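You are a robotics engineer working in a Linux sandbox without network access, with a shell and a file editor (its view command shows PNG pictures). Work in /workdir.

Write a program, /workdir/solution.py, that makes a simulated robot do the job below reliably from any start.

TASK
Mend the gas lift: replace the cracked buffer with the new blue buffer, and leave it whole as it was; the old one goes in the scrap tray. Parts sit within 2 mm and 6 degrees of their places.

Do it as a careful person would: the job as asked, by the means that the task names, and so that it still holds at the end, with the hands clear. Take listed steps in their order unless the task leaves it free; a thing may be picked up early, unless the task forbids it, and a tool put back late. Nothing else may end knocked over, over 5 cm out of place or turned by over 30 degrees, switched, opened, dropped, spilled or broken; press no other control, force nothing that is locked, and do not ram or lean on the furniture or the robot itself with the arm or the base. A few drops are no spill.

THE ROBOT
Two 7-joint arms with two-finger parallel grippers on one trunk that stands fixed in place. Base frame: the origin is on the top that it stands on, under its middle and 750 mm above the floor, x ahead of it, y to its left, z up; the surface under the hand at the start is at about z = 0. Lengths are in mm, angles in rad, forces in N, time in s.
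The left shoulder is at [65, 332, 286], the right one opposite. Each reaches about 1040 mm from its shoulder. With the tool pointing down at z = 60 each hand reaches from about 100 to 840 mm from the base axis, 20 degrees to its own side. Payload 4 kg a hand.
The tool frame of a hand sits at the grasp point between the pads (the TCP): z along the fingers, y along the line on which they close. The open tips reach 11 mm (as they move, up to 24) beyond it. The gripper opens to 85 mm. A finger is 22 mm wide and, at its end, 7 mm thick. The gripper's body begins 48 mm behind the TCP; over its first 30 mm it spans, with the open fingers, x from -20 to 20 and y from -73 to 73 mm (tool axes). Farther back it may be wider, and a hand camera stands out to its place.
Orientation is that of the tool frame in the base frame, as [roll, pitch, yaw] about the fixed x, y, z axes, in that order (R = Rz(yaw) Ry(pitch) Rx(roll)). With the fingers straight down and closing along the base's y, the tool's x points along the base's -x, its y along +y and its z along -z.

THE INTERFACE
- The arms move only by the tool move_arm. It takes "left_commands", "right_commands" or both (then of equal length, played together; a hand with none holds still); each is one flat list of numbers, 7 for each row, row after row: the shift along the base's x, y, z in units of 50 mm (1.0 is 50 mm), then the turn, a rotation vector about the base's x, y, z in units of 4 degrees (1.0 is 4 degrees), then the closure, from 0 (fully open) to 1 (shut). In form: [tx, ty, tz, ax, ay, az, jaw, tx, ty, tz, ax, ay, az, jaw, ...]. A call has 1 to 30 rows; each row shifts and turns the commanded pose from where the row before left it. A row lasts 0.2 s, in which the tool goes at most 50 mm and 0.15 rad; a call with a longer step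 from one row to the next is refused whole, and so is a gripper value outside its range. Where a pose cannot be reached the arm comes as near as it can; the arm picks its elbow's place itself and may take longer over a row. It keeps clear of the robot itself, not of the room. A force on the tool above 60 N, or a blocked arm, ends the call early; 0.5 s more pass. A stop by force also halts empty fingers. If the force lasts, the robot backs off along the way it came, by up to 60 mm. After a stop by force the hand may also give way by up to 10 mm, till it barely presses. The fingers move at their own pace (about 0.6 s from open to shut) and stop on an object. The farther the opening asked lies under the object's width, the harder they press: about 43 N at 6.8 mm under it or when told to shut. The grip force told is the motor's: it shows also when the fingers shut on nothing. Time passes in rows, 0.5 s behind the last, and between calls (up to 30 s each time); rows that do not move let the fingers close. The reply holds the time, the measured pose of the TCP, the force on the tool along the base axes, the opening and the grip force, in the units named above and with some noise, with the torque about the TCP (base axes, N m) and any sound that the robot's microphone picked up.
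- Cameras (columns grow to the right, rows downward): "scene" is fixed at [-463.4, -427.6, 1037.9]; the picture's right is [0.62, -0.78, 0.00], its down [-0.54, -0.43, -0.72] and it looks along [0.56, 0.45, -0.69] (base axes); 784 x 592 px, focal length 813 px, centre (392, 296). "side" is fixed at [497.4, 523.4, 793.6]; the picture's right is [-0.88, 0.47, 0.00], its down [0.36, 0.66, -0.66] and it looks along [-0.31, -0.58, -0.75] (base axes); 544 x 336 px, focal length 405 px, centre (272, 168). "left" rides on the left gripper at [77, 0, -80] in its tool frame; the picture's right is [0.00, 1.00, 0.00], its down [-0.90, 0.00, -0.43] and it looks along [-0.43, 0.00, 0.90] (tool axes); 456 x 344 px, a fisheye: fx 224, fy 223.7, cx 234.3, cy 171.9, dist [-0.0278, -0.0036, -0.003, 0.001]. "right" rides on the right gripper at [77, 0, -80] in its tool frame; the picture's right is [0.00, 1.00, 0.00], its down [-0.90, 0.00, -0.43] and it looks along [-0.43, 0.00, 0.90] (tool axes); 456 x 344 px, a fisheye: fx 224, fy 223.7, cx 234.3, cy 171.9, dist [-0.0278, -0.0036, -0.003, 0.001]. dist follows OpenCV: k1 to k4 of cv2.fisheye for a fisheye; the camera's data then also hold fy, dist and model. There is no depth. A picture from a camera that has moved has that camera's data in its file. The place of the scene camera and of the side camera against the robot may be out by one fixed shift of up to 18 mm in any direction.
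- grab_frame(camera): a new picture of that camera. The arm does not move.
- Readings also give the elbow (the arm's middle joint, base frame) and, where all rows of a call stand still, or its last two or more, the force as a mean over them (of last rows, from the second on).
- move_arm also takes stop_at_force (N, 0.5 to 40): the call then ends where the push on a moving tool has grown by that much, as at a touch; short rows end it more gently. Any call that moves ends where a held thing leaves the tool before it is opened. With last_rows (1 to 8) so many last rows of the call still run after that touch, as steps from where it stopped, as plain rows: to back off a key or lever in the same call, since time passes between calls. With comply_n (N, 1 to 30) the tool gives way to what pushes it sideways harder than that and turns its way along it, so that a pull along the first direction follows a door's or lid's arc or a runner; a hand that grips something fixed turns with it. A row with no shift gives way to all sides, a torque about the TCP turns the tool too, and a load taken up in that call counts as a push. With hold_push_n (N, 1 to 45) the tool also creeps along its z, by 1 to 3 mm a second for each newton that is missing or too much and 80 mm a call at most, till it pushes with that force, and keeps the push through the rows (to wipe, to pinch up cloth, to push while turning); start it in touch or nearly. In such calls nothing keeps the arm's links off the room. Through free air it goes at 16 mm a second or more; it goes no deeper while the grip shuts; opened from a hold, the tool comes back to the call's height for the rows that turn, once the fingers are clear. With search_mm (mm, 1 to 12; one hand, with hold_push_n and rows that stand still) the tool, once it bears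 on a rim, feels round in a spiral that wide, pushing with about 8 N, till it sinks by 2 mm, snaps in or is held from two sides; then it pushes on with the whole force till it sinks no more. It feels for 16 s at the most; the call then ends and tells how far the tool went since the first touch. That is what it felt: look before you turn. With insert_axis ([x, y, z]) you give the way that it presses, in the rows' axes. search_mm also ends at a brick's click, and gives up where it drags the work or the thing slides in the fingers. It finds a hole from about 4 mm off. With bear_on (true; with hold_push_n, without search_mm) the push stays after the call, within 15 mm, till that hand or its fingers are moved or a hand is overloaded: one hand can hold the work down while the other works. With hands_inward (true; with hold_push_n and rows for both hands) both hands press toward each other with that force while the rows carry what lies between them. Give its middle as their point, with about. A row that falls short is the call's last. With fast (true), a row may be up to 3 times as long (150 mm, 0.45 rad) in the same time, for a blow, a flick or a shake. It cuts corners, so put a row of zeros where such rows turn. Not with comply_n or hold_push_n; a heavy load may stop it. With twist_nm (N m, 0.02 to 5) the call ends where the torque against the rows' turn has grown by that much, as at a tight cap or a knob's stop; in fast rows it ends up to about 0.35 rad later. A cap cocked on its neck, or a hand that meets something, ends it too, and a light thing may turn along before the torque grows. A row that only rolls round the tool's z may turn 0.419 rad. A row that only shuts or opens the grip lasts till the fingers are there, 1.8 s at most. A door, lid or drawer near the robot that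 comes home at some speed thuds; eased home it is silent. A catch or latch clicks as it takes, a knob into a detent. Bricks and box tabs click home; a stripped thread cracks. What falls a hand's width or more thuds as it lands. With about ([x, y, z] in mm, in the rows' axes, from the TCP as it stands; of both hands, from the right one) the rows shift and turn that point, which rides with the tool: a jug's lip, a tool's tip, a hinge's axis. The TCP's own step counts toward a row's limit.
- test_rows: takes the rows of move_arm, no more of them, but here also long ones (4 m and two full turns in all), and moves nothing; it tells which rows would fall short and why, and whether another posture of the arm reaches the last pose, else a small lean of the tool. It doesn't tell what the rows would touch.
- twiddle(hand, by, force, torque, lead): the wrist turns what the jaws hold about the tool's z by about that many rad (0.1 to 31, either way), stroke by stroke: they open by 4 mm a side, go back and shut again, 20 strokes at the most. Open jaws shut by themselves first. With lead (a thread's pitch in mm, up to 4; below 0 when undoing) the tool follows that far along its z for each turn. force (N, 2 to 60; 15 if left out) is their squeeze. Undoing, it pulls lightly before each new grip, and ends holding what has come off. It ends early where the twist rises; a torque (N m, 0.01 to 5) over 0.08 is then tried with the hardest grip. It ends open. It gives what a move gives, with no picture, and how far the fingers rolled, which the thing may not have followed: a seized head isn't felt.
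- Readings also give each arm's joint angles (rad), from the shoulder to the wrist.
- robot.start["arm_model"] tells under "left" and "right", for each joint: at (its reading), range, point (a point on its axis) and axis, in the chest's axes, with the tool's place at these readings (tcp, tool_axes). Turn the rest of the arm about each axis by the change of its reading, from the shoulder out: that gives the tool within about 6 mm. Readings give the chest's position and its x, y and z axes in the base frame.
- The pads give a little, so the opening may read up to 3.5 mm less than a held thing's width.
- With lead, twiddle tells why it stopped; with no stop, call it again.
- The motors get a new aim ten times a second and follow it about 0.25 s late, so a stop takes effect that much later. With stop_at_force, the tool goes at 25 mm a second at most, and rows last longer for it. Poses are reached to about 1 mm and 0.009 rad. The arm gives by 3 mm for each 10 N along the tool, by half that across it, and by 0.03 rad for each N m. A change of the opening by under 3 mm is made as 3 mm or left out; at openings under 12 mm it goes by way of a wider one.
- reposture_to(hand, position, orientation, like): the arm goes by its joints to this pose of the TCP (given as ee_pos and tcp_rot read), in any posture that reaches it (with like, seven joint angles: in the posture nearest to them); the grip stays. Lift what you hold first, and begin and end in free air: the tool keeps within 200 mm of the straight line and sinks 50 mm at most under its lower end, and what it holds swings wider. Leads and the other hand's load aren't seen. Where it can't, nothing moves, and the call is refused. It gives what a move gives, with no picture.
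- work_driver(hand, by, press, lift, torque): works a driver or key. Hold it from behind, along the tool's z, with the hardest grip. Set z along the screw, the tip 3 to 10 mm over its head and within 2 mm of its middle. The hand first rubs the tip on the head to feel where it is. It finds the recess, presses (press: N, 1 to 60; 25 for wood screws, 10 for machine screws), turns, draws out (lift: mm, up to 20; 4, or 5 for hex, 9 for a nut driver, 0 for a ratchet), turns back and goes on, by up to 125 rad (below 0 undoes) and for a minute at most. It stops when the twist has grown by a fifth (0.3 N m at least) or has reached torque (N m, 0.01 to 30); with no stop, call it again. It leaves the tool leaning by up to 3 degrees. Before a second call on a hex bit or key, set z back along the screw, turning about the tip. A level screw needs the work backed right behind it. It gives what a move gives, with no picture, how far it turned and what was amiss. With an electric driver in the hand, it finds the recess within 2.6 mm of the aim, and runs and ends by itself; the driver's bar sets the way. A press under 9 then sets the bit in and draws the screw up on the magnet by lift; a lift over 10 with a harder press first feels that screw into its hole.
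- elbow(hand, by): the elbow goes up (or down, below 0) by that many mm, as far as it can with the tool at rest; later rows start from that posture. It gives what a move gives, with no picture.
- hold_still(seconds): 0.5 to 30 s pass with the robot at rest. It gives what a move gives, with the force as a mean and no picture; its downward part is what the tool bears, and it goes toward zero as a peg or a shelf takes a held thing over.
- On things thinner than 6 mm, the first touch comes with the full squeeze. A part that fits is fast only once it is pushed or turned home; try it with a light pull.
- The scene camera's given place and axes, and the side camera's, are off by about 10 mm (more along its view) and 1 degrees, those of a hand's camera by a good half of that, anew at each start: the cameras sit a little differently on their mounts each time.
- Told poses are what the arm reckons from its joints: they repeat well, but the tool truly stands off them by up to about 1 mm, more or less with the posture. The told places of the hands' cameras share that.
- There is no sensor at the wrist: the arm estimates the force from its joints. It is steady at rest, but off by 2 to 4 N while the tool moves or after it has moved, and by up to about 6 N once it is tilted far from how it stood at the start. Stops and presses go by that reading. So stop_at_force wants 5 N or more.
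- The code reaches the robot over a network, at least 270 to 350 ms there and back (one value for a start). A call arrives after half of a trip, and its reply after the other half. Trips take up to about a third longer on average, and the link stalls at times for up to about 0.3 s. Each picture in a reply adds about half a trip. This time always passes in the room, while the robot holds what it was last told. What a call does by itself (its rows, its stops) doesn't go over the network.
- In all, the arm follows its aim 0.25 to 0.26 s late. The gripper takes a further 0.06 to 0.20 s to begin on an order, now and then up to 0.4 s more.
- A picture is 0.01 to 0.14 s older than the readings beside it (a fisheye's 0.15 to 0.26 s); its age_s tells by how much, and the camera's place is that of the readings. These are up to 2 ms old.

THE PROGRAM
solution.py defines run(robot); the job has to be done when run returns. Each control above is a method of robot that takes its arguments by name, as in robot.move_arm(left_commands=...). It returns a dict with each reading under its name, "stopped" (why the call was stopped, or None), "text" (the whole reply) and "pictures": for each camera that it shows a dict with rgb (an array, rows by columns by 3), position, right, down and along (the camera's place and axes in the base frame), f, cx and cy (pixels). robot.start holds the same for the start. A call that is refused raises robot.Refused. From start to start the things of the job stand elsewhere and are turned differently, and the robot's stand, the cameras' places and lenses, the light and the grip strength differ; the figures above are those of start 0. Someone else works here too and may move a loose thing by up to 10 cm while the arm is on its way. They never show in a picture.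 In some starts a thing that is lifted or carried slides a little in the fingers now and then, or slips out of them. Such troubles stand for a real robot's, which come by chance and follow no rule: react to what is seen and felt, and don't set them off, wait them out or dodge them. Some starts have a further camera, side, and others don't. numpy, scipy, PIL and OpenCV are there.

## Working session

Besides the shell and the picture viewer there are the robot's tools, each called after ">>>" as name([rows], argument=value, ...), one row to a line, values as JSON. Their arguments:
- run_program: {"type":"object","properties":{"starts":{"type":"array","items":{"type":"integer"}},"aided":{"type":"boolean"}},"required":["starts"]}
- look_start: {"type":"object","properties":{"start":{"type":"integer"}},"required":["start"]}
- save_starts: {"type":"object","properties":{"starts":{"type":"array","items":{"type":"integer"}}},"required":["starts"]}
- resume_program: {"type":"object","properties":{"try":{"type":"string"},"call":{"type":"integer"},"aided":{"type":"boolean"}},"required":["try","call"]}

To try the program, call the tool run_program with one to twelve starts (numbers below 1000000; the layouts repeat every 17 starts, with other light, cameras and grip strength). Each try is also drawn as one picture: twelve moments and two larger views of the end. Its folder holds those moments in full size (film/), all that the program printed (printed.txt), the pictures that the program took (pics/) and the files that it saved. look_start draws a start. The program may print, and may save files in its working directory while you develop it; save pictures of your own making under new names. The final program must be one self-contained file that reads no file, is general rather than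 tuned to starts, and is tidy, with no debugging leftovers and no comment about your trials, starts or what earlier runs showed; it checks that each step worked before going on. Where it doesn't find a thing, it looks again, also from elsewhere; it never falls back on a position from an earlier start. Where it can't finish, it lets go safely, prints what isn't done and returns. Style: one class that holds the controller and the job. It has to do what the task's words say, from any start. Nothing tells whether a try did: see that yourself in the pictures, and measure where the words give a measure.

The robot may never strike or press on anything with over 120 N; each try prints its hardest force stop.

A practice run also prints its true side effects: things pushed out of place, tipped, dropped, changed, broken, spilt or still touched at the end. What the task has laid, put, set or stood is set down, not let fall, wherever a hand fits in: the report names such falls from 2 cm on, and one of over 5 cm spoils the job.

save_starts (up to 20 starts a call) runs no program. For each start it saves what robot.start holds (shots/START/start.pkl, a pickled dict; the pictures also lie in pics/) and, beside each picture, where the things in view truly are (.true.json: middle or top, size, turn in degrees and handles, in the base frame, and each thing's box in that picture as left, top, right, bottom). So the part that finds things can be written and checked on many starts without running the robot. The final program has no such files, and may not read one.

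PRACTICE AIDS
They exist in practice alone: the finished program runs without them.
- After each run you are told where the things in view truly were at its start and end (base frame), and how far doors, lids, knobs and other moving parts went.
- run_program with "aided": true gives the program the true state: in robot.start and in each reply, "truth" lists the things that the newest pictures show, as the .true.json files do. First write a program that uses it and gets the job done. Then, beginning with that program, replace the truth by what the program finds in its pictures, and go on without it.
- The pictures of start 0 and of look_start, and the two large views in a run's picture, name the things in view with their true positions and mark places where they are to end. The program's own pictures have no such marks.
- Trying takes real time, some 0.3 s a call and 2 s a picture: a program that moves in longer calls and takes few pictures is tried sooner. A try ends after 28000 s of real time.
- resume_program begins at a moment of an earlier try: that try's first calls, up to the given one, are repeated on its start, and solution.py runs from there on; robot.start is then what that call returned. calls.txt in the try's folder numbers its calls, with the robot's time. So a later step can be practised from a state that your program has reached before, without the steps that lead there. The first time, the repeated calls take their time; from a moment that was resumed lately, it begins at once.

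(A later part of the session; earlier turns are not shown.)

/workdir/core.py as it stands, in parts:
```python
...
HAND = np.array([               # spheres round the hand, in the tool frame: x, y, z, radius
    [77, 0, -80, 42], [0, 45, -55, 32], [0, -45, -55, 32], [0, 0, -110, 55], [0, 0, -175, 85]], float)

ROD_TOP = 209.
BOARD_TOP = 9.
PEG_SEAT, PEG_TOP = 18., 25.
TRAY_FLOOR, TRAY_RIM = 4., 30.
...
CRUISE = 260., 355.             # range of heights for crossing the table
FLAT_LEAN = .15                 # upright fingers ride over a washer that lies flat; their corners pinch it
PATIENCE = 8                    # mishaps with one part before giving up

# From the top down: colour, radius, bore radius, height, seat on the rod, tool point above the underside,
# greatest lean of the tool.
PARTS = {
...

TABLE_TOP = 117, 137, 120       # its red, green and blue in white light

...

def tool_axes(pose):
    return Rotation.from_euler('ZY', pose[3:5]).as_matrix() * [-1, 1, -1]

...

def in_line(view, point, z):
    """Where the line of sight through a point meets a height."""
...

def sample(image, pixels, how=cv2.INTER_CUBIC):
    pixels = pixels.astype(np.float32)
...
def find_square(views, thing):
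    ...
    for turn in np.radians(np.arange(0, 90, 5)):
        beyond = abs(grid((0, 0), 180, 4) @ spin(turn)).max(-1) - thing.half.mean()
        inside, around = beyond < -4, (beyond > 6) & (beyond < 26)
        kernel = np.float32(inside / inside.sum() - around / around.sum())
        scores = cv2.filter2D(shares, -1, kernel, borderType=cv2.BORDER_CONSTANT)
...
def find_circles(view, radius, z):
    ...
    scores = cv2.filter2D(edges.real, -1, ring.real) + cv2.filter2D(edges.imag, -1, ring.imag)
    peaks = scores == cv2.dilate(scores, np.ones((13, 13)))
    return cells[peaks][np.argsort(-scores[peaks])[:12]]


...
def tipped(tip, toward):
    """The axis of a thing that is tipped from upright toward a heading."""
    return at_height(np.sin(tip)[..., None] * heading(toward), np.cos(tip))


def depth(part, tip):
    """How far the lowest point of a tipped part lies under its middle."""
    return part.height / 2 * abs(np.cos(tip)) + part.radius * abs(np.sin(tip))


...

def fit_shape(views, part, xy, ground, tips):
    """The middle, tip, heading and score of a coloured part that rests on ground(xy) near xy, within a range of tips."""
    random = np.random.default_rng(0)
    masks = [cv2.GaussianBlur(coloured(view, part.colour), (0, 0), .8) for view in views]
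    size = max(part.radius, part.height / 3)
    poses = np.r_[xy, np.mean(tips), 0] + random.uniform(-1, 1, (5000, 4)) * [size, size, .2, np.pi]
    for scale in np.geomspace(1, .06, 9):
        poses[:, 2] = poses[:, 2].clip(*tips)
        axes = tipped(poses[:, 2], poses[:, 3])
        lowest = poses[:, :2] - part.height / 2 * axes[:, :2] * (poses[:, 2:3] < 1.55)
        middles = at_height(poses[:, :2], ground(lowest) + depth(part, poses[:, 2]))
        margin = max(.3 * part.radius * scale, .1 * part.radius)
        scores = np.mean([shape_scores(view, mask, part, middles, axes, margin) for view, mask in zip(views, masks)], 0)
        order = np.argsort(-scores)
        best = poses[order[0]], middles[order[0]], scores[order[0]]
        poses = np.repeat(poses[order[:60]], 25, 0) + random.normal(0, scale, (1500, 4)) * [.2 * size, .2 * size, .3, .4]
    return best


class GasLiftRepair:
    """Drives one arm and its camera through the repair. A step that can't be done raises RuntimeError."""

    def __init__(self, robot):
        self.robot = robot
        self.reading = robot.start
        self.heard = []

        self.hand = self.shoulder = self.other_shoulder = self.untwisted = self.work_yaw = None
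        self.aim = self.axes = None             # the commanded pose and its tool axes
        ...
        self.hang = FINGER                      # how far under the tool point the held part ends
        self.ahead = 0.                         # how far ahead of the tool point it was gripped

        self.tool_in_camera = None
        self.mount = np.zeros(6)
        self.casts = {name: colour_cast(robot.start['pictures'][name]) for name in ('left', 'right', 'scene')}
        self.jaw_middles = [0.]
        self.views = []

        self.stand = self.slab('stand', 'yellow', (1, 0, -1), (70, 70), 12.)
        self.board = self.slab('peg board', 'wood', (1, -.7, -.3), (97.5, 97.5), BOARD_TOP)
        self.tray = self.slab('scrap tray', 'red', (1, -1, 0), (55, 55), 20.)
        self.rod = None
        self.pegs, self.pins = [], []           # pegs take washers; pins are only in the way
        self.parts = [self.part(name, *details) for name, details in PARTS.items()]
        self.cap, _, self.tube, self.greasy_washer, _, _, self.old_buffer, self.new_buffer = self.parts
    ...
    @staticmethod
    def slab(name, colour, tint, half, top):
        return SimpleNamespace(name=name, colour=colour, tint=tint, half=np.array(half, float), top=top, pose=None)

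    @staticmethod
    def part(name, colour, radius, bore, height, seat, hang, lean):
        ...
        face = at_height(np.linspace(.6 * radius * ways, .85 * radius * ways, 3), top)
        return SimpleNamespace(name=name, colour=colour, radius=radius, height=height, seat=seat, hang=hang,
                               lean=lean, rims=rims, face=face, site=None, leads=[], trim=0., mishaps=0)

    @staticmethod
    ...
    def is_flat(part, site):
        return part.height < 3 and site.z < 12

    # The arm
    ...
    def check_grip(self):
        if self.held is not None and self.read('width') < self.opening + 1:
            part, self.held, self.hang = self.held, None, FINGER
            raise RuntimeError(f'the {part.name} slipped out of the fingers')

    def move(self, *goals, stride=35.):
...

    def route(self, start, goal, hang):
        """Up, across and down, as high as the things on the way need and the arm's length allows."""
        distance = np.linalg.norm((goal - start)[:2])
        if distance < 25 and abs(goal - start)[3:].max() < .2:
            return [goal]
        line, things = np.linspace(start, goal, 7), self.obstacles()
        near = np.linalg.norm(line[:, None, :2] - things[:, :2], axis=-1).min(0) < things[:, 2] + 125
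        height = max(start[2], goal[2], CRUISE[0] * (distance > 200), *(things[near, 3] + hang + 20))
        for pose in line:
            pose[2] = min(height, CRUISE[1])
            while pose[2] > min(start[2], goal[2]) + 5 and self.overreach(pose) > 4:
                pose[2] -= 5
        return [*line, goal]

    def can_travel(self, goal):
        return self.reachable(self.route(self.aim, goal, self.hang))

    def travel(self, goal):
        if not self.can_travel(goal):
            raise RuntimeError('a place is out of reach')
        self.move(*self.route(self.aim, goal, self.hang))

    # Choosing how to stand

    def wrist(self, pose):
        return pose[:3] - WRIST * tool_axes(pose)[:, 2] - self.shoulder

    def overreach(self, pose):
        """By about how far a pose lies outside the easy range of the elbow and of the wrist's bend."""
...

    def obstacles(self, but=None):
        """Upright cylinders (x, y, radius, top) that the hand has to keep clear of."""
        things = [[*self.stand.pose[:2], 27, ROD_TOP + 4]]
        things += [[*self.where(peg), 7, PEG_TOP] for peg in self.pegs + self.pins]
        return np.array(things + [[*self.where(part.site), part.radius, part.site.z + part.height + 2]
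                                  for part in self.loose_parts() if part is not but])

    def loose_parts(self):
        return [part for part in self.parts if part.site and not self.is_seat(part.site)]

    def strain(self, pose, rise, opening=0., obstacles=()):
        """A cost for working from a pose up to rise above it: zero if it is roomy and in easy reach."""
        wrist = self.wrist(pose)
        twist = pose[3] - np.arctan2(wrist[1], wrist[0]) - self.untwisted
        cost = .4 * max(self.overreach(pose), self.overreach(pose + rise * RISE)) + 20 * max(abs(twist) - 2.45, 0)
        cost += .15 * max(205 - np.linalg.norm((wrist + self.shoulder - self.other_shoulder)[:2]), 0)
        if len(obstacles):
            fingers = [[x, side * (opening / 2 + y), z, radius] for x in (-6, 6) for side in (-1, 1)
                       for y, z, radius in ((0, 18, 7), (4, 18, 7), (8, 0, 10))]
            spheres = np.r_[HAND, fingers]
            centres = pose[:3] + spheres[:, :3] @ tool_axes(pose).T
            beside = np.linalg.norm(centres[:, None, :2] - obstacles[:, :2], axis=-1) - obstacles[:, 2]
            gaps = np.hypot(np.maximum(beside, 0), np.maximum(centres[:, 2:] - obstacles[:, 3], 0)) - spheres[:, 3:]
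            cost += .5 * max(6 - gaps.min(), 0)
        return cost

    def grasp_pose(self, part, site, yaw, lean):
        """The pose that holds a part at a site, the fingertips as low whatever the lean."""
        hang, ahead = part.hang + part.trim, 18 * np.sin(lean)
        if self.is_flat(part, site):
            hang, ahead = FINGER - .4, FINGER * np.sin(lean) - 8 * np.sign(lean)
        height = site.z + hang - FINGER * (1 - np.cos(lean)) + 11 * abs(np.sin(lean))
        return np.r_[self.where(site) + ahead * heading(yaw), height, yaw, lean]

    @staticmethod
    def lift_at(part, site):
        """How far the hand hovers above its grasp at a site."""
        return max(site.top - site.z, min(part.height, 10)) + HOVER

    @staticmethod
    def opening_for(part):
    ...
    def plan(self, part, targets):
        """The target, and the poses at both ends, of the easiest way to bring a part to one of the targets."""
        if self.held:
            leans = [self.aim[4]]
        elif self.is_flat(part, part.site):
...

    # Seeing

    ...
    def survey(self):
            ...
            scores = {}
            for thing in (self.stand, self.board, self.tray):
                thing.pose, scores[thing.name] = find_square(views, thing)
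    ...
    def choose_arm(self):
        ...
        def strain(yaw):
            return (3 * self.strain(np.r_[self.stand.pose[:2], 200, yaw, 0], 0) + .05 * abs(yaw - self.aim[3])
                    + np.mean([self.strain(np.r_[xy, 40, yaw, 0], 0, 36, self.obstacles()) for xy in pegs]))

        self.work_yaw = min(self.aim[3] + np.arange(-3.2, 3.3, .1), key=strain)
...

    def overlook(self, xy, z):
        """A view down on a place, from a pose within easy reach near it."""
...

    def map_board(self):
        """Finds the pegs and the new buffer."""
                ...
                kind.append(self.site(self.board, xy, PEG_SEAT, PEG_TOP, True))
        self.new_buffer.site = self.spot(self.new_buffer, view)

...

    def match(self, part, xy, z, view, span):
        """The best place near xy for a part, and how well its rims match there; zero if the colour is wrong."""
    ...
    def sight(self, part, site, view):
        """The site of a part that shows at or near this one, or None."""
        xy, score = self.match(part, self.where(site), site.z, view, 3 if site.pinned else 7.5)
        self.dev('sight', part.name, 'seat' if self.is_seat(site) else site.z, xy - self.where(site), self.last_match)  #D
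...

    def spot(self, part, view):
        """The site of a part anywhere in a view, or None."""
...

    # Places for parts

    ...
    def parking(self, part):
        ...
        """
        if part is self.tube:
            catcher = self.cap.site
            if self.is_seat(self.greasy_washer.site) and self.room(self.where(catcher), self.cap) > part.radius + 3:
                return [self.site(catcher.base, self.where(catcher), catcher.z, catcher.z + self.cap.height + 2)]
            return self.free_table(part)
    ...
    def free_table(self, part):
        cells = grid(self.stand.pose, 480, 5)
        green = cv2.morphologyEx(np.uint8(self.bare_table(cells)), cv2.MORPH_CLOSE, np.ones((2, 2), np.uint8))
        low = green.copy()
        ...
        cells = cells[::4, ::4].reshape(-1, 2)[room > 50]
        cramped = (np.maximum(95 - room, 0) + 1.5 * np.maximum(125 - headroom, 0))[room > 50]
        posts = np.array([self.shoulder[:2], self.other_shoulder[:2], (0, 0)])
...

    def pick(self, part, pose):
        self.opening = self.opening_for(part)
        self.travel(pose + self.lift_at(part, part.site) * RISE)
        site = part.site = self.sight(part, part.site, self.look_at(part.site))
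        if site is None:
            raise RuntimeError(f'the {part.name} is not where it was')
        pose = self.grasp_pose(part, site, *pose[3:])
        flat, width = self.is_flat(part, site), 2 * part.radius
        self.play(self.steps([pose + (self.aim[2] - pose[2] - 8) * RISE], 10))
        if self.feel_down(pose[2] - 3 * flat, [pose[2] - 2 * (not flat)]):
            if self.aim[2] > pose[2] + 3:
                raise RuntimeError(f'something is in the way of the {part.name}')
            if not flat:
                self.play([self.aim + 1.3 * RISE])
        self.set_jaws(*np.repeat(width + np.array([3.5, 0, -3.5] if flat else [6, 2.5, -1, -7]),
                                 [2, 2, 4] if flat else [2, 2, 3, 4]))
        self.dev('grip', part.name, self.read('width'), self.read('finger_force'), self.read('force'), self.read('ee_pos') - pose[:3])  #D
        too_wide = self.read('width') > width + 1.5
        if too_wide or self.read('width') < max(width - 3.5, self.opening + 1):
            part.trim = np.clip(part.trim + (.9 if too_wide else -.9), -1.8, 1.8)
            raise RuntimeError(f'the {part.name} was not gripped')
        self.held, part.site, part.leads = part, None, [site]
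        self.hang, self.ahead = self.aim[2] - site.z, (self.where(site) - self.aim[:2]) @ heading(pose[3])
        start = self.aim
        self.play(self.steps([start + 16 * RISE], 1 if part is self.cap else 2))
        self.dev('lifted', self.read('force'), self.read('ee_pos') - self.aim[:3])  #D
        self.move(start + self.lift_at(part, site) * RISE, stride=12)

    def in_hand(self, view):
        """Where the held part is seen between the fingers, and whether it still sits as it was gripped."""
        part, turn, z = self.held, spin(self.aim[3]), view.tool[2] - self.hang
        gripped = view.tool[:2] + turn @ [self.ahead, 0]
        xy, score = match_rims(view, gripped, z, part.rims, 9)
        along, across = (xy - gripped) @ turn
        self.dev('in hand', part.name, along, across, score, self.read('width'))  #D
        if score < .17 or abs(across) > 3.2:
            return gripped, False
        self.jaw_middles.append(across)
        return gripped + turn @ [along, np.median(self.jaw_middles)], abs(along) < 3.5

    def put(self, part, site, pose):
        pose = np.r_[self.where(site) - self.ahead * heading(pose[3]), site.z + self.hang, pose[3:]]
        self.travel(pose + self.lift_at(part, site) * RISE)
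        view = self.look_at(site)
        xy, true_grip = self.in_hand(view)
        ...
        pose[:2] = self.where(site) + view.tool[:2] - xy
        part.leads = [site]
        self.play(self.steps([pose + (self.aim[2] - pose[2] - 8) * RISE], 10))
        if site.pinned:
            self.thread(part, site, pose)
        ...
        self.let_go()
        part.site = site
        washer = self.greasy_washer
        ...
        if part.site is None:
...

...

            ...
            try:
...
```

View /workdir/v/a.png

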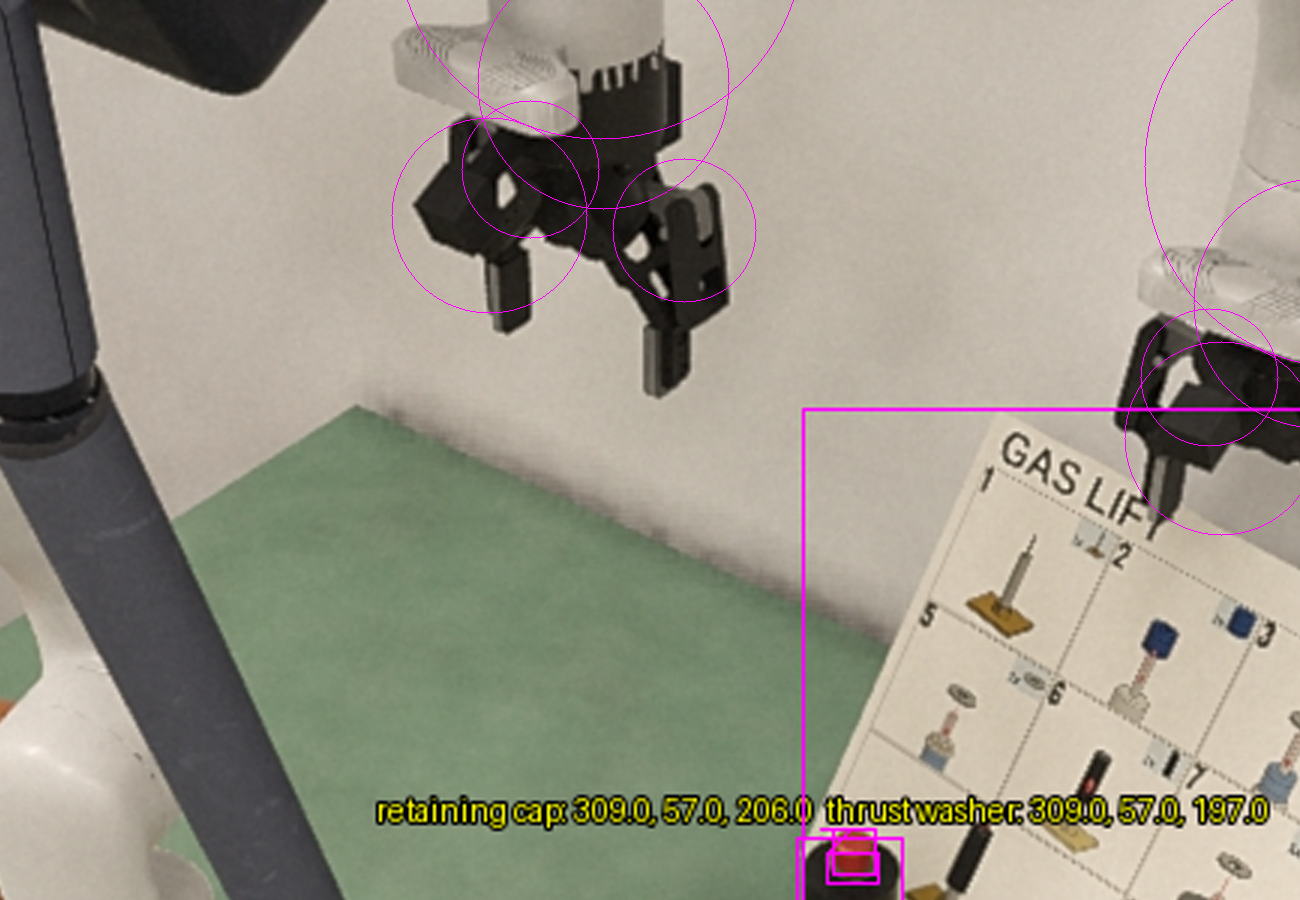

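```bash
cd /workdir && cp core.py core_v4.py
cat > ed1.py <<'E'
s=open('core.py').read()
def rep(a,b):
    global s
    assert s.count(a)==1,(s.count(a),a)
    s=s.replace(a,b)
def between(a,b,new):
    global s
    i=s.index(a); k=s.index(b,i)
    s=s[:i]+new+s[k:]

rep('''    [77, 0, -80, 42], [0, 45, -55, 32], [0, -45, -55, 32], [0, 0, -110, 55], [0, 0, -175, 85]], float)
''','''    [82, 0, -88, 36], [0, 45, -55, 32], [0, -45, -55, 32], [0, 0, -110, 50], [50, 25, -148, 36], [50, -25, -148, 36],
    [0, 0, -170, 50], [0, 0, -240, 52], [0, 0, -310, 65]], float)
CAMERA = np.array([77., 0., -80.])
FINGER_ROW = 195                # the fingers show below this row of a hand camera's picture
''')
rep('BOARD_TOP = 9.\n','PLATE_TOP = 14.\nBOARD_TOP = 9.\n')
between('FLAT_LEAN = ','\n# From the top down','''FLAT_LEAN = .15                 # upright fingers ride over a washer that lies flat; their corners pinch it
PATIENCE = 40                   # steps spent on one part before giving up; a mishap counts as four
''')
rep("TABLE_TOP = 117","METALS = 'steel', 'brass'\nTABLE_TOP = 117")
rep('''def tool_axes(pose):
''','''def beyond(slab, xy):
    """How far points lie outside the outline of the stand's plate, the board or the tray."""
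    return (abs((xy - slab.pose[:2]) @ spin(slab.pose[2])) - slab.half).max(-1)


def distances(free):
    """For each cell of a 5 mm grid, the distance to the nearest one that isn't free."""
    return 5 * cv2.distanceTransform(np.pad(np.uint8(free), 1), cv2.DIST_L2, 5)[1:-1, 1:-1]


def tool_axes(pose):
''')
between('def in_line(','def sample(','''def clear_line(eye, point, obstacles):
    """By how much a line of sight passes the nearest of some upright cylinders."""
    way, offsets = (eye - point)[:2], obstacles[:, :2] - point[:2]
    under_top = (obstacles[:, 3] - point[2]) / (eye[2] - point[2])
    along = np.minimum(offsets @ way / (way @ way + 1e-9), under_top).clip(0, 1)
    return (np.linalg.norm(along[:, None] * way - offsets, axis=1) - obstacles[:, 2]).min()


''')
rep('''        beyond = abs(grid((0, 0), 180, 4) @ spin(turn)).max(-1) - thing.half.mean()
        inside, around = beyond < -4, (beyond > 6) & (beyond < 26)
''','''        outside = abs(grid((0, 0), 180, 4) @ spin(turn)).max(-1) - thing.half.mean()
        inside, around = outside < -4, (outside > 6) & (outside < 26)
''')
rep('''    peaks = scores == cv2.dilate(scores, np.ones((13, 13)))
    return cells[peaks][np.argsort(-scores[peaks])[:12]]
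''','''    return peaks(cells, scores, 0)


def find_blobs(view, part):
    """The dozen likeliest places in a view for a patch of a part's colour and size."""
    cells, size = grid(view.eye, 360, 2), np.sqrt(part.radius * part.height / 2)
    pixels = project(view, at_height(cells, 5 + size))
    plan = sample(coloured(view, part.colour), pixels, cv2.INTER_LINEAR) * (pixels[..., 1] < FINGER_ROW)
    return peaks(cells, cv2.GaussianBlur(plan, (0, 0), .25 * size) - cv2.GaussianBlur(plan, (0, 0), .9 * size), .2)


def peaks(cells, scores, least):
    highest = (scores == cv2.dilate(scores, np.ones((13, 13)))) & (scores > least)
    return cells[highest][np.argsort(-scores[highest])[:12]]
''')
rep('''def depth(part, tip):
    """How far the lowest point of a tipped part lies under its middle."""
    return part.height / 2 * abs(np.cos(tip)) + part.radius * abs(np.sin(tip))
''','''def depth(part, axis):
    """How far the lowest point of a part lies under its middle."""
    return part.height / 2 * abs(axis[..., 2]) + part.radius * np.linalg.norm(axis[..., :2], axis=-1)
''')
rep('''    return at_height(np.sin(tip)[..., None] * heading(toward), np.cos(tip))''','''    return at_height(np.sin(tip)[..., None] * heading(toward), np.cos(tip))''')
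between('def fit_shape(','class GasLiftRepair','''def fit_shape(views, part, xy, ground, tips):
    """The score, middle and axis of a coloured part that rests on ground(xy) near xy, within a range of tips."""
    random = np.random.default_rng(0)
    masks = [cv2.GaussianBlur(coloured(view, part.colour), (0, 0), .8) for view in views]
    size = max(part.radius, part.height / 3)
    poses = np.r_[xy, np.mean(tips), 0] + random.uniform(-1, 1, (5000, 4)) * [size, size, .2, np.pi]
    for scale in np.geomspace(1, .06, 9):
        poses[:, 2] = poses[:, 2].clip(*tips)
        axes = tipped(poses[:, 2], poses[:, 3])
        lowest = poses[:, :2] - part.height / 2 * axes[:, :2] * (poses[:, 2:3] < 1.55)
        middles = at_height(poses[:, :2], ground(lowest) + depth(part, axes))
        margin = part.radius * max(.3 * scale, .1)
        scores = np.mean([shape_scores(*seen, part, middles, axes, margin) for seen in zip(views, masks)], 0)
        best = np.argsort(-scores)[:60]
        poses = np.repeat(poses[best], 25, 0) + random.normal(0, scale, (1500, 4)) * [.2 * size, .2 * size, .3, .4]
    return scores[best[0]], middles[best[0]], axes[best[0]]


def hollowness(view, part, middle, axis):
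    """How much brighter the end of a part that an axis points to is near its rim than farther in."""
    side = unit(np.cross(axis, middle - view.eye))
    ways = heading(np.linspace(0, 2 * np.pi, 24)) @ [side, np.cross(axis, side)]
    points = middle + part.height / 2 * axis + part.radius * np.linspace(0, .9, 10)[:, None, None] * ways
    rings = np.median(sample(view.rgb.max(-1), project(view, points)), 1)
    return rings[6:].max() / (rings[:6].min() + 10)


''')
between("        self.ahead = 0.","\n        self.tool_in_camera","""        self.grip = None                        # its middle and axis in the tool frame, and its width
        self.random = np.random.default_rng(0)
""")
rep('''        self.views = []

        self.stand = self.slab('stand', 'yellow', (1, 0, -1), (70, 70), 12.)
        self.board = self.slab('peg board', 'wood', (1, -.7, -.3), (97.5, 97.5), BOARD_TOP)
        self.tray = self.slab('scrap tray', 'red', (1, -1, 0), (55, 55), 20.)
''','''        self.views = []
        self.table = None

        self.stand = self.slab('stand', 'yellow', (1, 0, -1), (70, 70), 12., PLATE_TOP)
        self.board = self.slab('peg board', 'wood', (1, -.7, -.3), (97.5, 97.5), BOARD_TOP, BOARD_TOP)
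        self.tray = self.slab('scrap tray', 'red', (1, -1, 0), (55, 55), 20., TRAY_FLOOR)
        self.slabs = self.stand, self.board, self.tray
''')
rep('''    def slab(name, colour, tint, half, top):
        return SimpleNamespace(name=name, colour=colour, tint=tint, half=np.array(half, float), top=top, pose=None)
''','''    def slab(name, colour, tint, half, top, floor):
        """A flat thing whose outline shows at the height top, and on whose floor parts can rest."""
        return SimpleNamespace(name=name, colour=colour, tint=tint, half=np.array(half, float), top=top, floor=floor,
                               pose=None)
''')
rep('''lean=lean, rims=rims, face=face, site=None, leads=[], trim=0., mishaps=0)''',
'''lean=lean, rims=rims, face=face, site=None, axis=UP, leads=[], stray=False, trim=0.,
                               effort=0)''')
rep('''        return part.height < 3 and site.z < 12
''','''        return part.height < 3 and site.z < PEG_SEAT

    @staticmethod
    def is_tipped(part):
        return part.axis[2] < 1
''')
s=s.replace('(self.stand, self.board, self.tray):','self.slabs:')
rep('''self.read('width') < self.opening + 1:
            part, self.held, self.hang = self.held, None, FINGER
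''','''self.read('width') < self.opening + 2:
            part, self.held, self.hang = self.held, None, FINGER
            part.stray = True
''')
between("    def route(","    # Choosing how to stand",'''    def route(self, start, goal, hang):
        """Up, across and down, as high as the things on the way need and the arm's length allows."""
        distance, leaning = np.linalg.norm((goal - start)[:2]), max(abs(start[4]), abs(goal[4])) > .5
        if distance < 25 and abs(goal - start)[3:].max() < .2:
            return [goal]
        line, things = np.linspace(start, goal, 7), self.obstacles()
        near = np.linalg.norm(line[:, None, :2] - things[:, :2], axis=-1).min(0) < things[:, 2] + 135
        height = max(start[2], goal[2], CRUISE[0] * (distance > 200 or leaning), *(things[near, 3] + hang + 20))
        for pose in line:
            pose[2] = min(height, CRUISE[1])
            while pose[2] > min(start[2], goal[2]) + 5 and not leaning and (
                    self.overreach(pose) > max(self.overreach(pose - 5 * RISE), 4)):
                pose[2] -= 5
        return [*line, goal]

    def can_travel(self, goal):
        return self.reachable(self.route(self.aim, goal, self.hang))

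    def travel(self, goal, gently=False):
        if not self.can_travel(goal):
            raise RuntimeError('a place is out of reach')
        way = self.route(self.aim, goal, self.hang)
        if gently and way[:-1]:
            self.move(*way[:-1])
            way = way[-1:]
        self.move(*way, stride=12 if gently else 35)

''')
between("    def obstacles(","    # Seeing",'''    def obstacles(self, but=None):
        """Upright cylinders (x, y, radius, top) that the hand has to keep clear of."""
        things = [[*self.stand.pose[:2], 17 if self.tube.site and not self.tube.site.pinned else 27, ROD_TOP + 4],
                  [*self.stand.pose[:2], 23, 50]]
        things += [[*self.where(peg), 7, PEG_TOP] for peg in self.pegs + self.pins]
        for part in self.loose_parts():
            ends = (-.4, 0, .4) if self.is_tipped(part) else (0,)
            things += [[*self.where(part.site) + end * part.height * part.axis[:2], part.radius,
                        part.site.z + 2 * depth(part, part.axis) + 2] for end in ends if part is not but]
        return np.array(things)

    def loose_parts(self):
        return [part for part in self.parts if part.site and not self.is_seat(part.site)]

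    def strain(self, pose, rise=0.):
        """A cost for working from a pose up to rise above it: zero if it is in easy reach."""
        wrist = self.wrist(pose)
        twist = pose[3] - np.arctan2(wrist[1], wrist[0]) - self.untwisted
        cost = .4 * max(self.overreach(pose), self.overreach(pose + rise * RISE)) + 20 * max(abs(twist) - 2.45, 0)
        return cost + .15 * max(205 - np.linalg.norm((wrist + self.shoulder - self.other_shoulder)[:2]), 0)

    def crowding(self, pose, opening, obstacles, floor=0.):
        """A cost for how near the hand comes to things that rise above a floor: zero if it has room."""
        fingers = [[x, side * (opening / 2 + y), z, radius] for x in (-6, 6) for side in (-1, 1)
                   for y, z, radius in ((0, 18, 7), (4, 18, 7), (8, 0, 10))]
        spheres = np.r_[HAND, fingers]
        centres = pose[:3] + spheres[:, :3] @ tool_axes(pose).T
        xy, z, radii = centres[:, :2], centres[:, 2], spheres[:, 3]
        beside = np.c_[np.linalg.norm(xy[:, None] - obstacles[:, :2], axis=-1) - obstacles[:, 2],
                       beyond(self.stand, xy), beyond(self.board, xy), abs(beyond(self.tray, xy) + 1) - 1]
        tops = np.r_[obstacles[:, 3], PLATE_TOP, BOARD_TOP, TRAY_RIM]
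        above = z[:, None] - tops
        gaps = np.hypot(np.maximum(beside, 0), np.maximum(above, 0)) + np.minimum(np.maximum(beside, above), 0)
        gaps = np.r_[gaps[:, tops > floor].min(1, initial=99) - radii, (z - floor - radii)[:len(HAND)]]
        if self.table:
            cells = np.int32((xy - self.table.cells[0, 0]) / 5).clip(0, len(self.table.cells) - 1)
            gaps = np.r_[gaps, (self.table.headroom[tuple(cells.T)] + .5 * z - radii)[z - radii < CRUISE[0]]]
        return .5 * max(6 - gaps.min(), 0)

    def grasp_pose(self, part, yaw, lean):
        """The pose that grips a part where it is: the fingertips as low whatever the lean, and beside its middle."""
        hang, slope = part.hang + part.trim, abs(np.sin(lean))
        if self.is_tipped(part):
            hang = max(FINGER + 2, self.middle(part)[2] - part.site.z + 8)
        reach, inside = 18, min(11, .3 * max(part.height, 6) / (slope + 1e-9))
        if self.is_flat(part, part.site):
            hang, reach, inside = FINGER - .4, FINGER, 1
        ahead = np.sign(lean) * (reach * slope - 11 + inside)
        height = part.site.z + hang - FINGER * (1 - np.cos(lean)) + 11 * slope
        return np.r_[self.where(part.site) + ahead * heading(yaw), height, yaw, lean]

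    def middle(self, part):
        return at_height(self.where(part.site), part.site.z + depth(part, part.axis))

    def grip_at(self, part, pose):
        middle, axis = [self.middle(part) - pose[:3], part.axis] @ tool_axes(pose)
        return SimpleNamespace(middle=middle, axis=axis, width=part.height if abs(axis[1]) > .7 else 2 * part.radius)

    def put_pose(self, part, grip, site, yaw, lean):
        """The pose that rests a held part on a site."""
        axes = tool_axes([0, 0, 0, yaw, lean])
        return np.r_[at_height(self.where(site), site.z + depth(part, axes @ grip.axis)) - axes @ grip.middle, yaw, lean]

    def lift_at(self, part, site):
        """How far the hand hovers above its grasp at a site."""
        return 16. if self.is_flat(part, site) else max(site.top - site.z, min(part.height, 10)) + HOVER

    @staticmethod
    def opening_for(width):
        return width + max(11, .4 * width)

    def easiest(self, part, site, width, poses, liked_yaw):
        """(cost, pose) of the two easiest of some poses for handling a part at a site."""
        obstacles = self.obstacles(part)
        obstacles = obstacles[np.linalg.norm(obstacles[:, :2] - self.where(site), axis=1) > 6 + 15 * (site.z > 50)]
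        costs = [self.strain(pose, self.lift_at(part, site)) + .5 * abs(pose[3] - liked_yaw)
                 + self.crowding(pose, self.opening_for(width), obstacles, min(site.z, PLATE_TOP)) for pose in poses]
        return [(costs[index], poses[index]) for index in np.argsort(costs)[:2]]

    def yaws(self, step):
        return self.work_yaw + np.radians(np.arange(-300, 301, step))

    def holds(self, part):
        """The ways to hold a part, as (yaws to choose from, lean, further lean that turns it on the way)."""
        if self.held:
            return [([], self.aim[4], 0)]
        yaws = self.yaws(6 if part.stray else 12)
        if not self.is_tipped(part):
            least, most = FLAT_LEAN * self.is_flat(part, part.site), .6 if part.stray else part.lean
            return [(yaws, lean, 0) for lean in np.arange(-8, 9) * .075 if least - .01 < abs(lean) < most + .01]
        choices, turn = [yaws], np.arccos(part.axis[2]).clip(1.2, 1.9) if part is self.tube else 1.25
        if part.axis[2] > -1:
            toward = np.arctan2(part.axis[1], part.axis[0])
            toward += np.round((self.work_yaw - toward) / np.pi) * np.pi
            choices = [toward + np.pi * (quarters / 2 + np.array([-2, 0]))
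                       for quarters in ((0, 2) if part is self.tube else (0, 1, 2, 3))]
        leans = np.arange(-4, 3) * .15
        return [(yaws, *way) for yaws in choices for lean in leans
                for way in ((lean, 0), (lean, turn), (lean + turn, -turn))]

    def plan(self, part, targets):
        """The target, and the poses at both ends, of the easiest way to bring a part to one of the targets.

        A part that has fallen over is turned toward upright on the way, if there is room for that.
        """
        plans, liked_yaw = [], self.work_yaw + self.is_tipped(part) * self.random.uniform(-1.5, 1.5)
        for yaws, lean, turn in self.holds(part):
            starts, grip = [(0, None)] * 2, self.grip
            if not self.held:
                poses = [self.grasp_pose(part, yaw, lean) for yaw in yaws]
                grip = self.grip_at(part, poses[0])
                starts = self.easiest(part, part.site, grip.width, poses, self.work_yaw)
            rise = (tool_axes([0, 0, 0, 0, lean + turn]) @ grip.axis)[2]
            quarters = round(np.arccos(np.clip(abs(rise) if part.bore else rise, -1, 1)) / (np.pi / 2))
            cost = 12 * quarters + 4 * (abs(lean) + abs(lean + turn))
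            if turn and quarters >= round(np.arccos(part.axis[2]) / (np.pi / 2)) or starts[0][0] > 40:
                continue
            for target in targets:
                poses = [self.put_pose(part, grip, target, yaw, lean + turn) for yaw in self.yaws(12)]
                ends = self.easiest(part, target, grip.width, poses, liked_yaw)
                plans += [(cost + first + second, target, start, end)
                          for (first, start), (second, end) in zip(starts, ends)]
        for cost, target, start, end in sorted(plans, key=lambda plan: plan[0])[:40]:
            way = [self.aim]
            if not self.held:
                above = start + self.lift_at(part, part.site) * RISE
                way = [*self.route(self.aim, above, FINGER), start, above]
            hover = end + self.lift_at(part, target) * RISE
            if self.reachable([*way, *self.route(way[-1], hover, end[2] - target.z), end]):
                self.dev('plan', part.name, cost, start, end)  #D
                return target, start, end
        raise RuntimeError(f'there is no way to carry the {part.name}')

''')
rep('''name=name, colour=colour, radius=radius, height=height, seat=seat, hang=hang,
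                               lean=lean, rims=rims, face=face, site=None, axis=UP, leads=[], stray=False, trim=0.,
                               effort=0)''','''name=name, colour=colour, radius=radius, bore=bore, height=height, seat=seat,
                               hang=hang, lean=lean, rims=rims, face=face, site=None, axis=UP, leads=[], stray=False,
                               trim=0., effort=0)''')
rep('''            return (3 * self.strain(np.r_[self.stand.pose[:2], 200, yaw, 0], 0) + .05 * abs(yaw - self.aim[3])
                    + np.mean([self.strain(np.r_[xy, 40, yaw, 0], 0, 36, self.obstacles()) for xy in pegs]))
''','''            poses = [np.r_[xy, 40, yaw, 0] for xy in pegs]
            return (3 * self.strain(np.r_[self.stand.pose[:2], 200, yaw, 0]) + .05 * abs(yaw - self.aim[3]) + np.mean(
                [self.strain(pose) + self.crowding(pose, 36, self.obstacles(), BOARD_TOP) for pose in poses]))
''')
between("    def overlook(","    def map_board",'''    def overlook(self, xy, z, yaw=None):
        """A view down on a place, from a pose within easy reach near it, with the camera facing along a yaw."""
        yaws = self.work_yaw + (np.array([0, -.6, .6]) if yaw is None else np.arange(-3, 3.1, .6))
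        obstacles, facing = self.obstacles(), heading(self.work_yaw if yaw is None else yaw)
        choices = [np.r_[cell, z, turned, 0] for cell in grid(xy, 120, 20).reshape(-1, 2) for turned in yaws]

        def cost(pose):
            off_centre = np.linalg.norm(pose[:2] - 15 * heading(pose[3]) - xy)
            sight = clear_line(pose[:3] + tool_axes(pose) @ CAMERA, at_height(xy, 10), obstacles[:1])
            return (self.strain(pose) + self.crowding(pose, self.opening, obstacles) + off_centre / 40
                    + np.linalg.norm(heading(pose[3]) - facing) + .1 * max(15 - sight, 0) * (z < ROD_TOP))

        for pose in sorted(choices, key=cost)[:40:4]:
            if self.can_travel(pose):
                self.travel(pose)
                return self.look()
        raise RuntimeError('a place to look at is out of reach')

''')
between("        self.new_buffer.site = self.spot(","    def match(",'''        self.map_table()
        for site in self.guesses(self.new_buffer, view)[:1]:
            self.new_buffer.site = self.sight(self.new_buffer, site, view)

    def map_table(self):
        """Notes where the first views showed the bare table top, and how far it is from there to tall things."""
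        cells = grid(self.stand.pose, 480, 5)
        green = np.max([colour_map([view], 'green', at_height(cells, 0)) for view in self.views], 0) > .5
        bare = cv2.morphologyEx(np.uint8(green), cv2.MORPH_CLOSE, np.ones((2, 2), np.uint8)) > 0
        low = bare | (np.min([beyond(slab, cells) for slab in self.slabs], 0) < 25)
        self.table = SimpleNamespace(cells=cells, bare=bare, headroom=distances(low) - distances(~low))

    def ground(self, xy):
        """The site on whatever lies under a point: the stand's plate, the board, the tray or the table."""
        for slab in self.slabs:
            if beyond(slab, xy) < 0:
                return self.site(slab, xy, slab.floor, TRAY_RIM * (slab is self.tray))
        return self.site(None, xy, 0.)

    def floors(self, points):
        return np.max([slab.floor * (beyond(slab, points) < 0) for slab in self.slabs], 0)

''')
rep("3 if site.pinned else 7.5)","3 if site.pinned else max(7.5, .6 * part.radius))")
between("    def spot(","    # Places for parts",'''    def guesses(self, part, view):
        """The sites in a view where a part may be, the likeliest first."""
        metal, obstacles = part.colour in METALS, self.obstacles()
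        places = find_circles(view, part.radius, 5 + part.rims[0][1]) if metal else find_blobs(view, part)
        sites = []
        for site in map(self.ground, places):
            xy = self.where(site)
            in_reach = np.linalg.norm(self.table.cells - xy, axis=-1) < 10
            if (self.table.headroom[in_reach] > 0).any() and beyond(self.tray, xy) > 15 - 99 * (part is not self.cap) and (
                    clear_line(view.eye, at_height(xy, site.z + min(part.height, 30)), obstacles) > 4):
                sites.append(site)
        if not metal:
            return sites[:3]
        sites += self.free_pegs(part) if part.colour == 'steel' else []
        scores = np.array([self.match(part, self.where(site), site.z, view, 7.5)[1] for site in sites])
        self.dev('guesses', part.name, scores)  #D
        return [sites[index] for index in np.argsort(-scores)[:3] if scores[index] > .2]

    def examine(self, part, site):
        """Looks closely for a part at about a site. Notes where it is and how it lies, if it is there."""
        xy, z = self.where(site), max(site.top, site.z + part.height) + FINGER + HOVER
        if part.colour in METALS or site.z >= PEG_SEAT:
            view = self.overlook(xy, z)
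            if site.pinned:
                self.track(site.base, view)
            part.site, part.axis = self.sight(part, site, view), UP
            return
        views = [self.overlook(xy + way * heading(self.work_yaw + np.pi / 2), max(z, 100)) for way in (-55, 55)]
        standing, lying = (fit_shape(views, part, xy, self.floors, tips)
                           for tips in ((0, 0), (1.2 if part is self.tube else np.pi / 2, np.pi / 2)))
        score, middle, axis = lying if lying[0] > standing[0] + .025 else standing
        self.dev('shape', part.name, standing[0], lying[0], middle, axis)  #D
        if score < .35:
            return
        if axis[2] == 1 and part is self.cap:
            hollow = np.mean([hollowness(view, part, middle, axis) for view in views])
            self.dev('hollow', hollow)  #D
            axis = -UP if hollow > 1.3 else UP
        elif axis[2] < 1 and not part.bore:
            hollow = [hollowness(self.overlook((middle + (part.height / 2 + 40) * end)[:2], middle[2] + 75,
                                               np.arctan2(-end[1], -end[0])), part, middle, end) for end in (axis, -axis)]
            self.dev('hollow', np.array(hollow))  #D
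            axis = -axis if hollow[0] > hollow[1] else axis
        site = self.ground(middle[:2])
        part.site, part.axis = self.site(site.base, middle[:2], middle[2] - depth(part, axis), site.top), axis

    def search(self, part):
        """Yields the sites where a lost part may be: first where it is likely, then from views all over the table."""
        yield from part.leads
        part.stray = True
        if part is self.tube:
            yield self.site(self.stand, self.where(self.rod), ROD_TOP + 2 - part.height, ROD_TOP)
        around = self.stand.pose[:2] + 170 * heading(np.arange(6) * np.pi / 3 + part.effort)
        tried = []
        for xy in (self.stand.pose[:2], self.board.pose[:2], self.tray.pose[:2], *around):
            try:
                view = self.overlook(xy, CRUISE[0] + 20)
            except RuntimeError:
                continue
            for slab in self.slabs:
                self.track(slab, view)
            for site in self.guesses(part, view):
                if all(np.linalg.norm(self.where(site) - place) > 10 for place in tried):
                    tried.append(self.where(site))
                    yield site

    def find(self, part):
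        self.opening = FULL_OPENING
        for site in self.search(part):
            self.examine(part, site)
            if part.site:
                return
        raise RuntimeError(f'the {part.name} was not found')

''')
rep('''        if part is self.tube:
            catcher = self.cap.site
            if self.is_seat(self.greasy_washer.site) and self.room(self.where(catcher), self.cap) > part.radius + 3:
''','''        if self.is_tipped(part):
            return self.free_table(part)
        if part is self.old_buffer:
            return [self.ground(self.tray.pose[:2])]
        if part is self.tube:
            catcher = self.cap.site
            if self.is_seat(self.greasy_washer.site) and not part.stray and (
                    self.room(self.where(catcher), self.cap) > part.radius + 3):
''')
between("        cells = grid(self.stand.pose, 480, 5)\n        green = cv2.morph","        cramped =",'''        cells, free = self.table.cells, self.table.bare.copy()
        for slab in self.slabs:
            free[beyond(slab, cells) < 0] = False
        for other in self.loose_parts():
            free[np.linalg.norm(cells - self.where(other.site), axis=-1) < 50] &= other is part and not other.stray
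        room, headroom = (field[::4, ::4].ravel() for field in (distances(free), self.table.headroom))
        cells = cells[::4, ::4].reshape(-1, 2)[room > 50]
''')
between("    def pick(","    def in_hand(",'''    def pick(self, part, pose):
        """Grips a part and lifts it. A flat washer often escapes; it is then left for another try."""
        width, flat = self.grip_at(part, pose).width, self.is_flat(part, part.site)
        self.opening = self.opening_for(width)
        self.travel(pose + self.lift_at(part, part.site) * RISE, part.stray)
        view = self.look() if part.stray else self.look_at(part.site)
        site, part.leads = part.site, [part.site]
        if not self.is_tipped(part):
            site = part.site = self.sight(part, site, view)
        if site is None:
            raise RuntimeError(f'the {part.name} is not where it was')
        pose = self.grasp_pose(part, *pose[3:])
        offset = [0, np.median(self.jaw_middles)] + flat * self.random.normal(0, [.8, .5])
        above = np.r_[pose[:2] + (self.aim - np.r_[view.tool, 0, 0])[:2] - spin(pose[3]) @ offset, self.aim[2:]]
        self.play(self.steps([above - 8 * RISE], 10))
        if self.feel_down(pose[2] - 3 * flat, [pose[2] - 2 * (not flat)]):
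            if self.aim[2] > pose[2] + 3:
                part.site = part.site if site.pinned else None
                raise RuntimeError(f'something is in the way of the {part.name}')
            self.play([self.aim + (1 if flat else 1.3) * RISE])
        self.set_jaws(*np.repeat(width + np.array([3, -1, -5] if flat else [6, 2.5, -1, -7]),
                                 [2, 2, 4] if flat else [2, 2, 3, 4]))
        self.dev('grip', part.name, self.read('width'), self.read('finger_force'), self.read('force'), self.read('ee_pos') - pose[:3], offset)  #D
        too_wide = self.read('width') > width + 1.5
        if too_wide or self.read('width') < max(width - 3.5, self.opening + 2):
            if flat:
                self.set_jaws(*[self.opening_for(width)] * 3)
                self.move(above, stride=10)
                return
            part.trim = np.clip(part.trim + (.9 if too_wide else -.9), -1.8, 1.8)
            part.site = part.site if site.pinned else None
            raise RuntimeError(f'the {part.name} was not gripped')
        self.grip = self.grip_at(part, np.r_[pose[:2], self.aim[2:]])
        self.held, self.hang, part.site, part.leads = part, self.aim[2] - site.z, None, [site]
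        start = self.aim
        self.play(self.steps([start + 16 * RISE], 1 if part is self.cap else 2))
        self.dev('lifted', self.read('force'), self.read('ee_pos') - self.aim[:3])  #D
        self.move(start + self.lift_at(part, site) * RISE, stride=12)

''')
rep('''        gripped = view.tool[:2] + turn @ [self.ahead, 0]
''','''        gripped = (view.tool + tool_axes(self.aim) @ self.grip.middle)[:2]
        if self.is_tipped(part):
            return gripped, False
''')
rep('''        pose = np.r_[self.where(site) - self.ahead * heading(pose[3]), site.z + self.hang, pose[3:]]
        self.travel(pose + self.lift_at(part, site) * RISE)
''','''        pose = self.put_pose(part, self.grip, site, *pose[3:])
        self.hang, part.leads = pose[2] - site.z, [site, *part.leads[:1]]
        self.travel(pose + self.lift_at(part, site) * RISE, self.is_tipped(part))
''')
rep('''        part.leads = [site]
        self.play(self.steps([pose + (self.aim[2] - pose[2] - 8) * RISE], 10))
''','''        self.play(self.steps([pose + (self.aim[2] - pose[2] - 8) * RISE], 10))
''')
rep('''        part.site = site
        washer = self.greasy_washer
''','''        doubtful = not site.pinned and (part.stray or not true_grip)
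        part.site, part.leads, part.stray = site, [site], False
        washer = self.greasy_washer
''')
rep('''        part.site = self.sight(part, site, self.look_at(site))
        if part.site is None:
            raise RuntimeError(f'the {part.name} is not where it was put')
''','''        part.site = None if doubtful else self.sight(part, site, self.look_at(site))
''')
rep('''        part, self.held, self.hang = self.held, None, FINGER
        self.set_jaws(*np.repeat([2 * part.radius + 3, self.opening_for(part)], 3))
''','''        self.held, self.hang = None, FINGER
        self.set_jaws(*np.repeat([self.grip.width + 3, self.opening_for(self.grip.width)], 3))
''')
rep('''            self.pick(part, start)
        self.put(part, target, end)
''','''            self.pick(part, start)
        if self.held:
            self.put(part, target, end)
''')
rep('''        yaw = self.grasps(self.cap, site, 0)[0][1][3]
''','''        poses = [self.grasp_pose(self.cap, yaw, 0) for yaw in self.yaws(12)]
        yaw = self.easiest(self.cap, site, 0, poses, self.work_yaw)[0][1][3]
''')
between("        if self.held:\n            return bring(self.held","        for part in (self.new_buffer, *self.covering[::-1]):\n            if not self.is_seat(part.site):\n                return",'''        tube = self.tube.site
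        if self.held:
            return bring(self.held, self.parking)
        if tube and not tube.pinned and (tube.base or self.room(self.where(tube), self.tube) < self.tube.radius):
            return bring(self.tube, self.free_table)
        for part in (self.tube, *self.parts):
            if part.site is None:
                return part, lambda: self.find(part)
            if self.is_tipped(part) or self.is_flat(part, part.site) or part.stray and not part.site.pinned:
                return bring(part, self.parking)
        if self.old_buffer.site.base is not self.tray:
            return bring(next(part for part in self.parts if self.is_seat(part.site) or part is self.old_buffer),
                         self.parking)
''')
rep('''            part, action = step
            try:
''','''            part, action = step
            part.effort += 1
            if part.effort > PATIENCE:
                raise RuntimeError(trouble or f'the {part.name} could not be handled')
            try:
''')
rep('''                part.mishaps += 1
                if part.mishaps > PATIENCE:
                    raise
                shaken = True
''','''                part.effort += 2
                trouble, shaken = mishap, True
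''')
rep("        shaken = False\n        while step","        trouble, shaken = None, False\n        while step")
open('core.py','w').write(s)
E
python3 ed1.py && python3 build.py && grep -n "self.spot\|mishaps\|bare_table\|in_line\|self.ahead\|self.grasps" core.py
```

```text
(no output)
```

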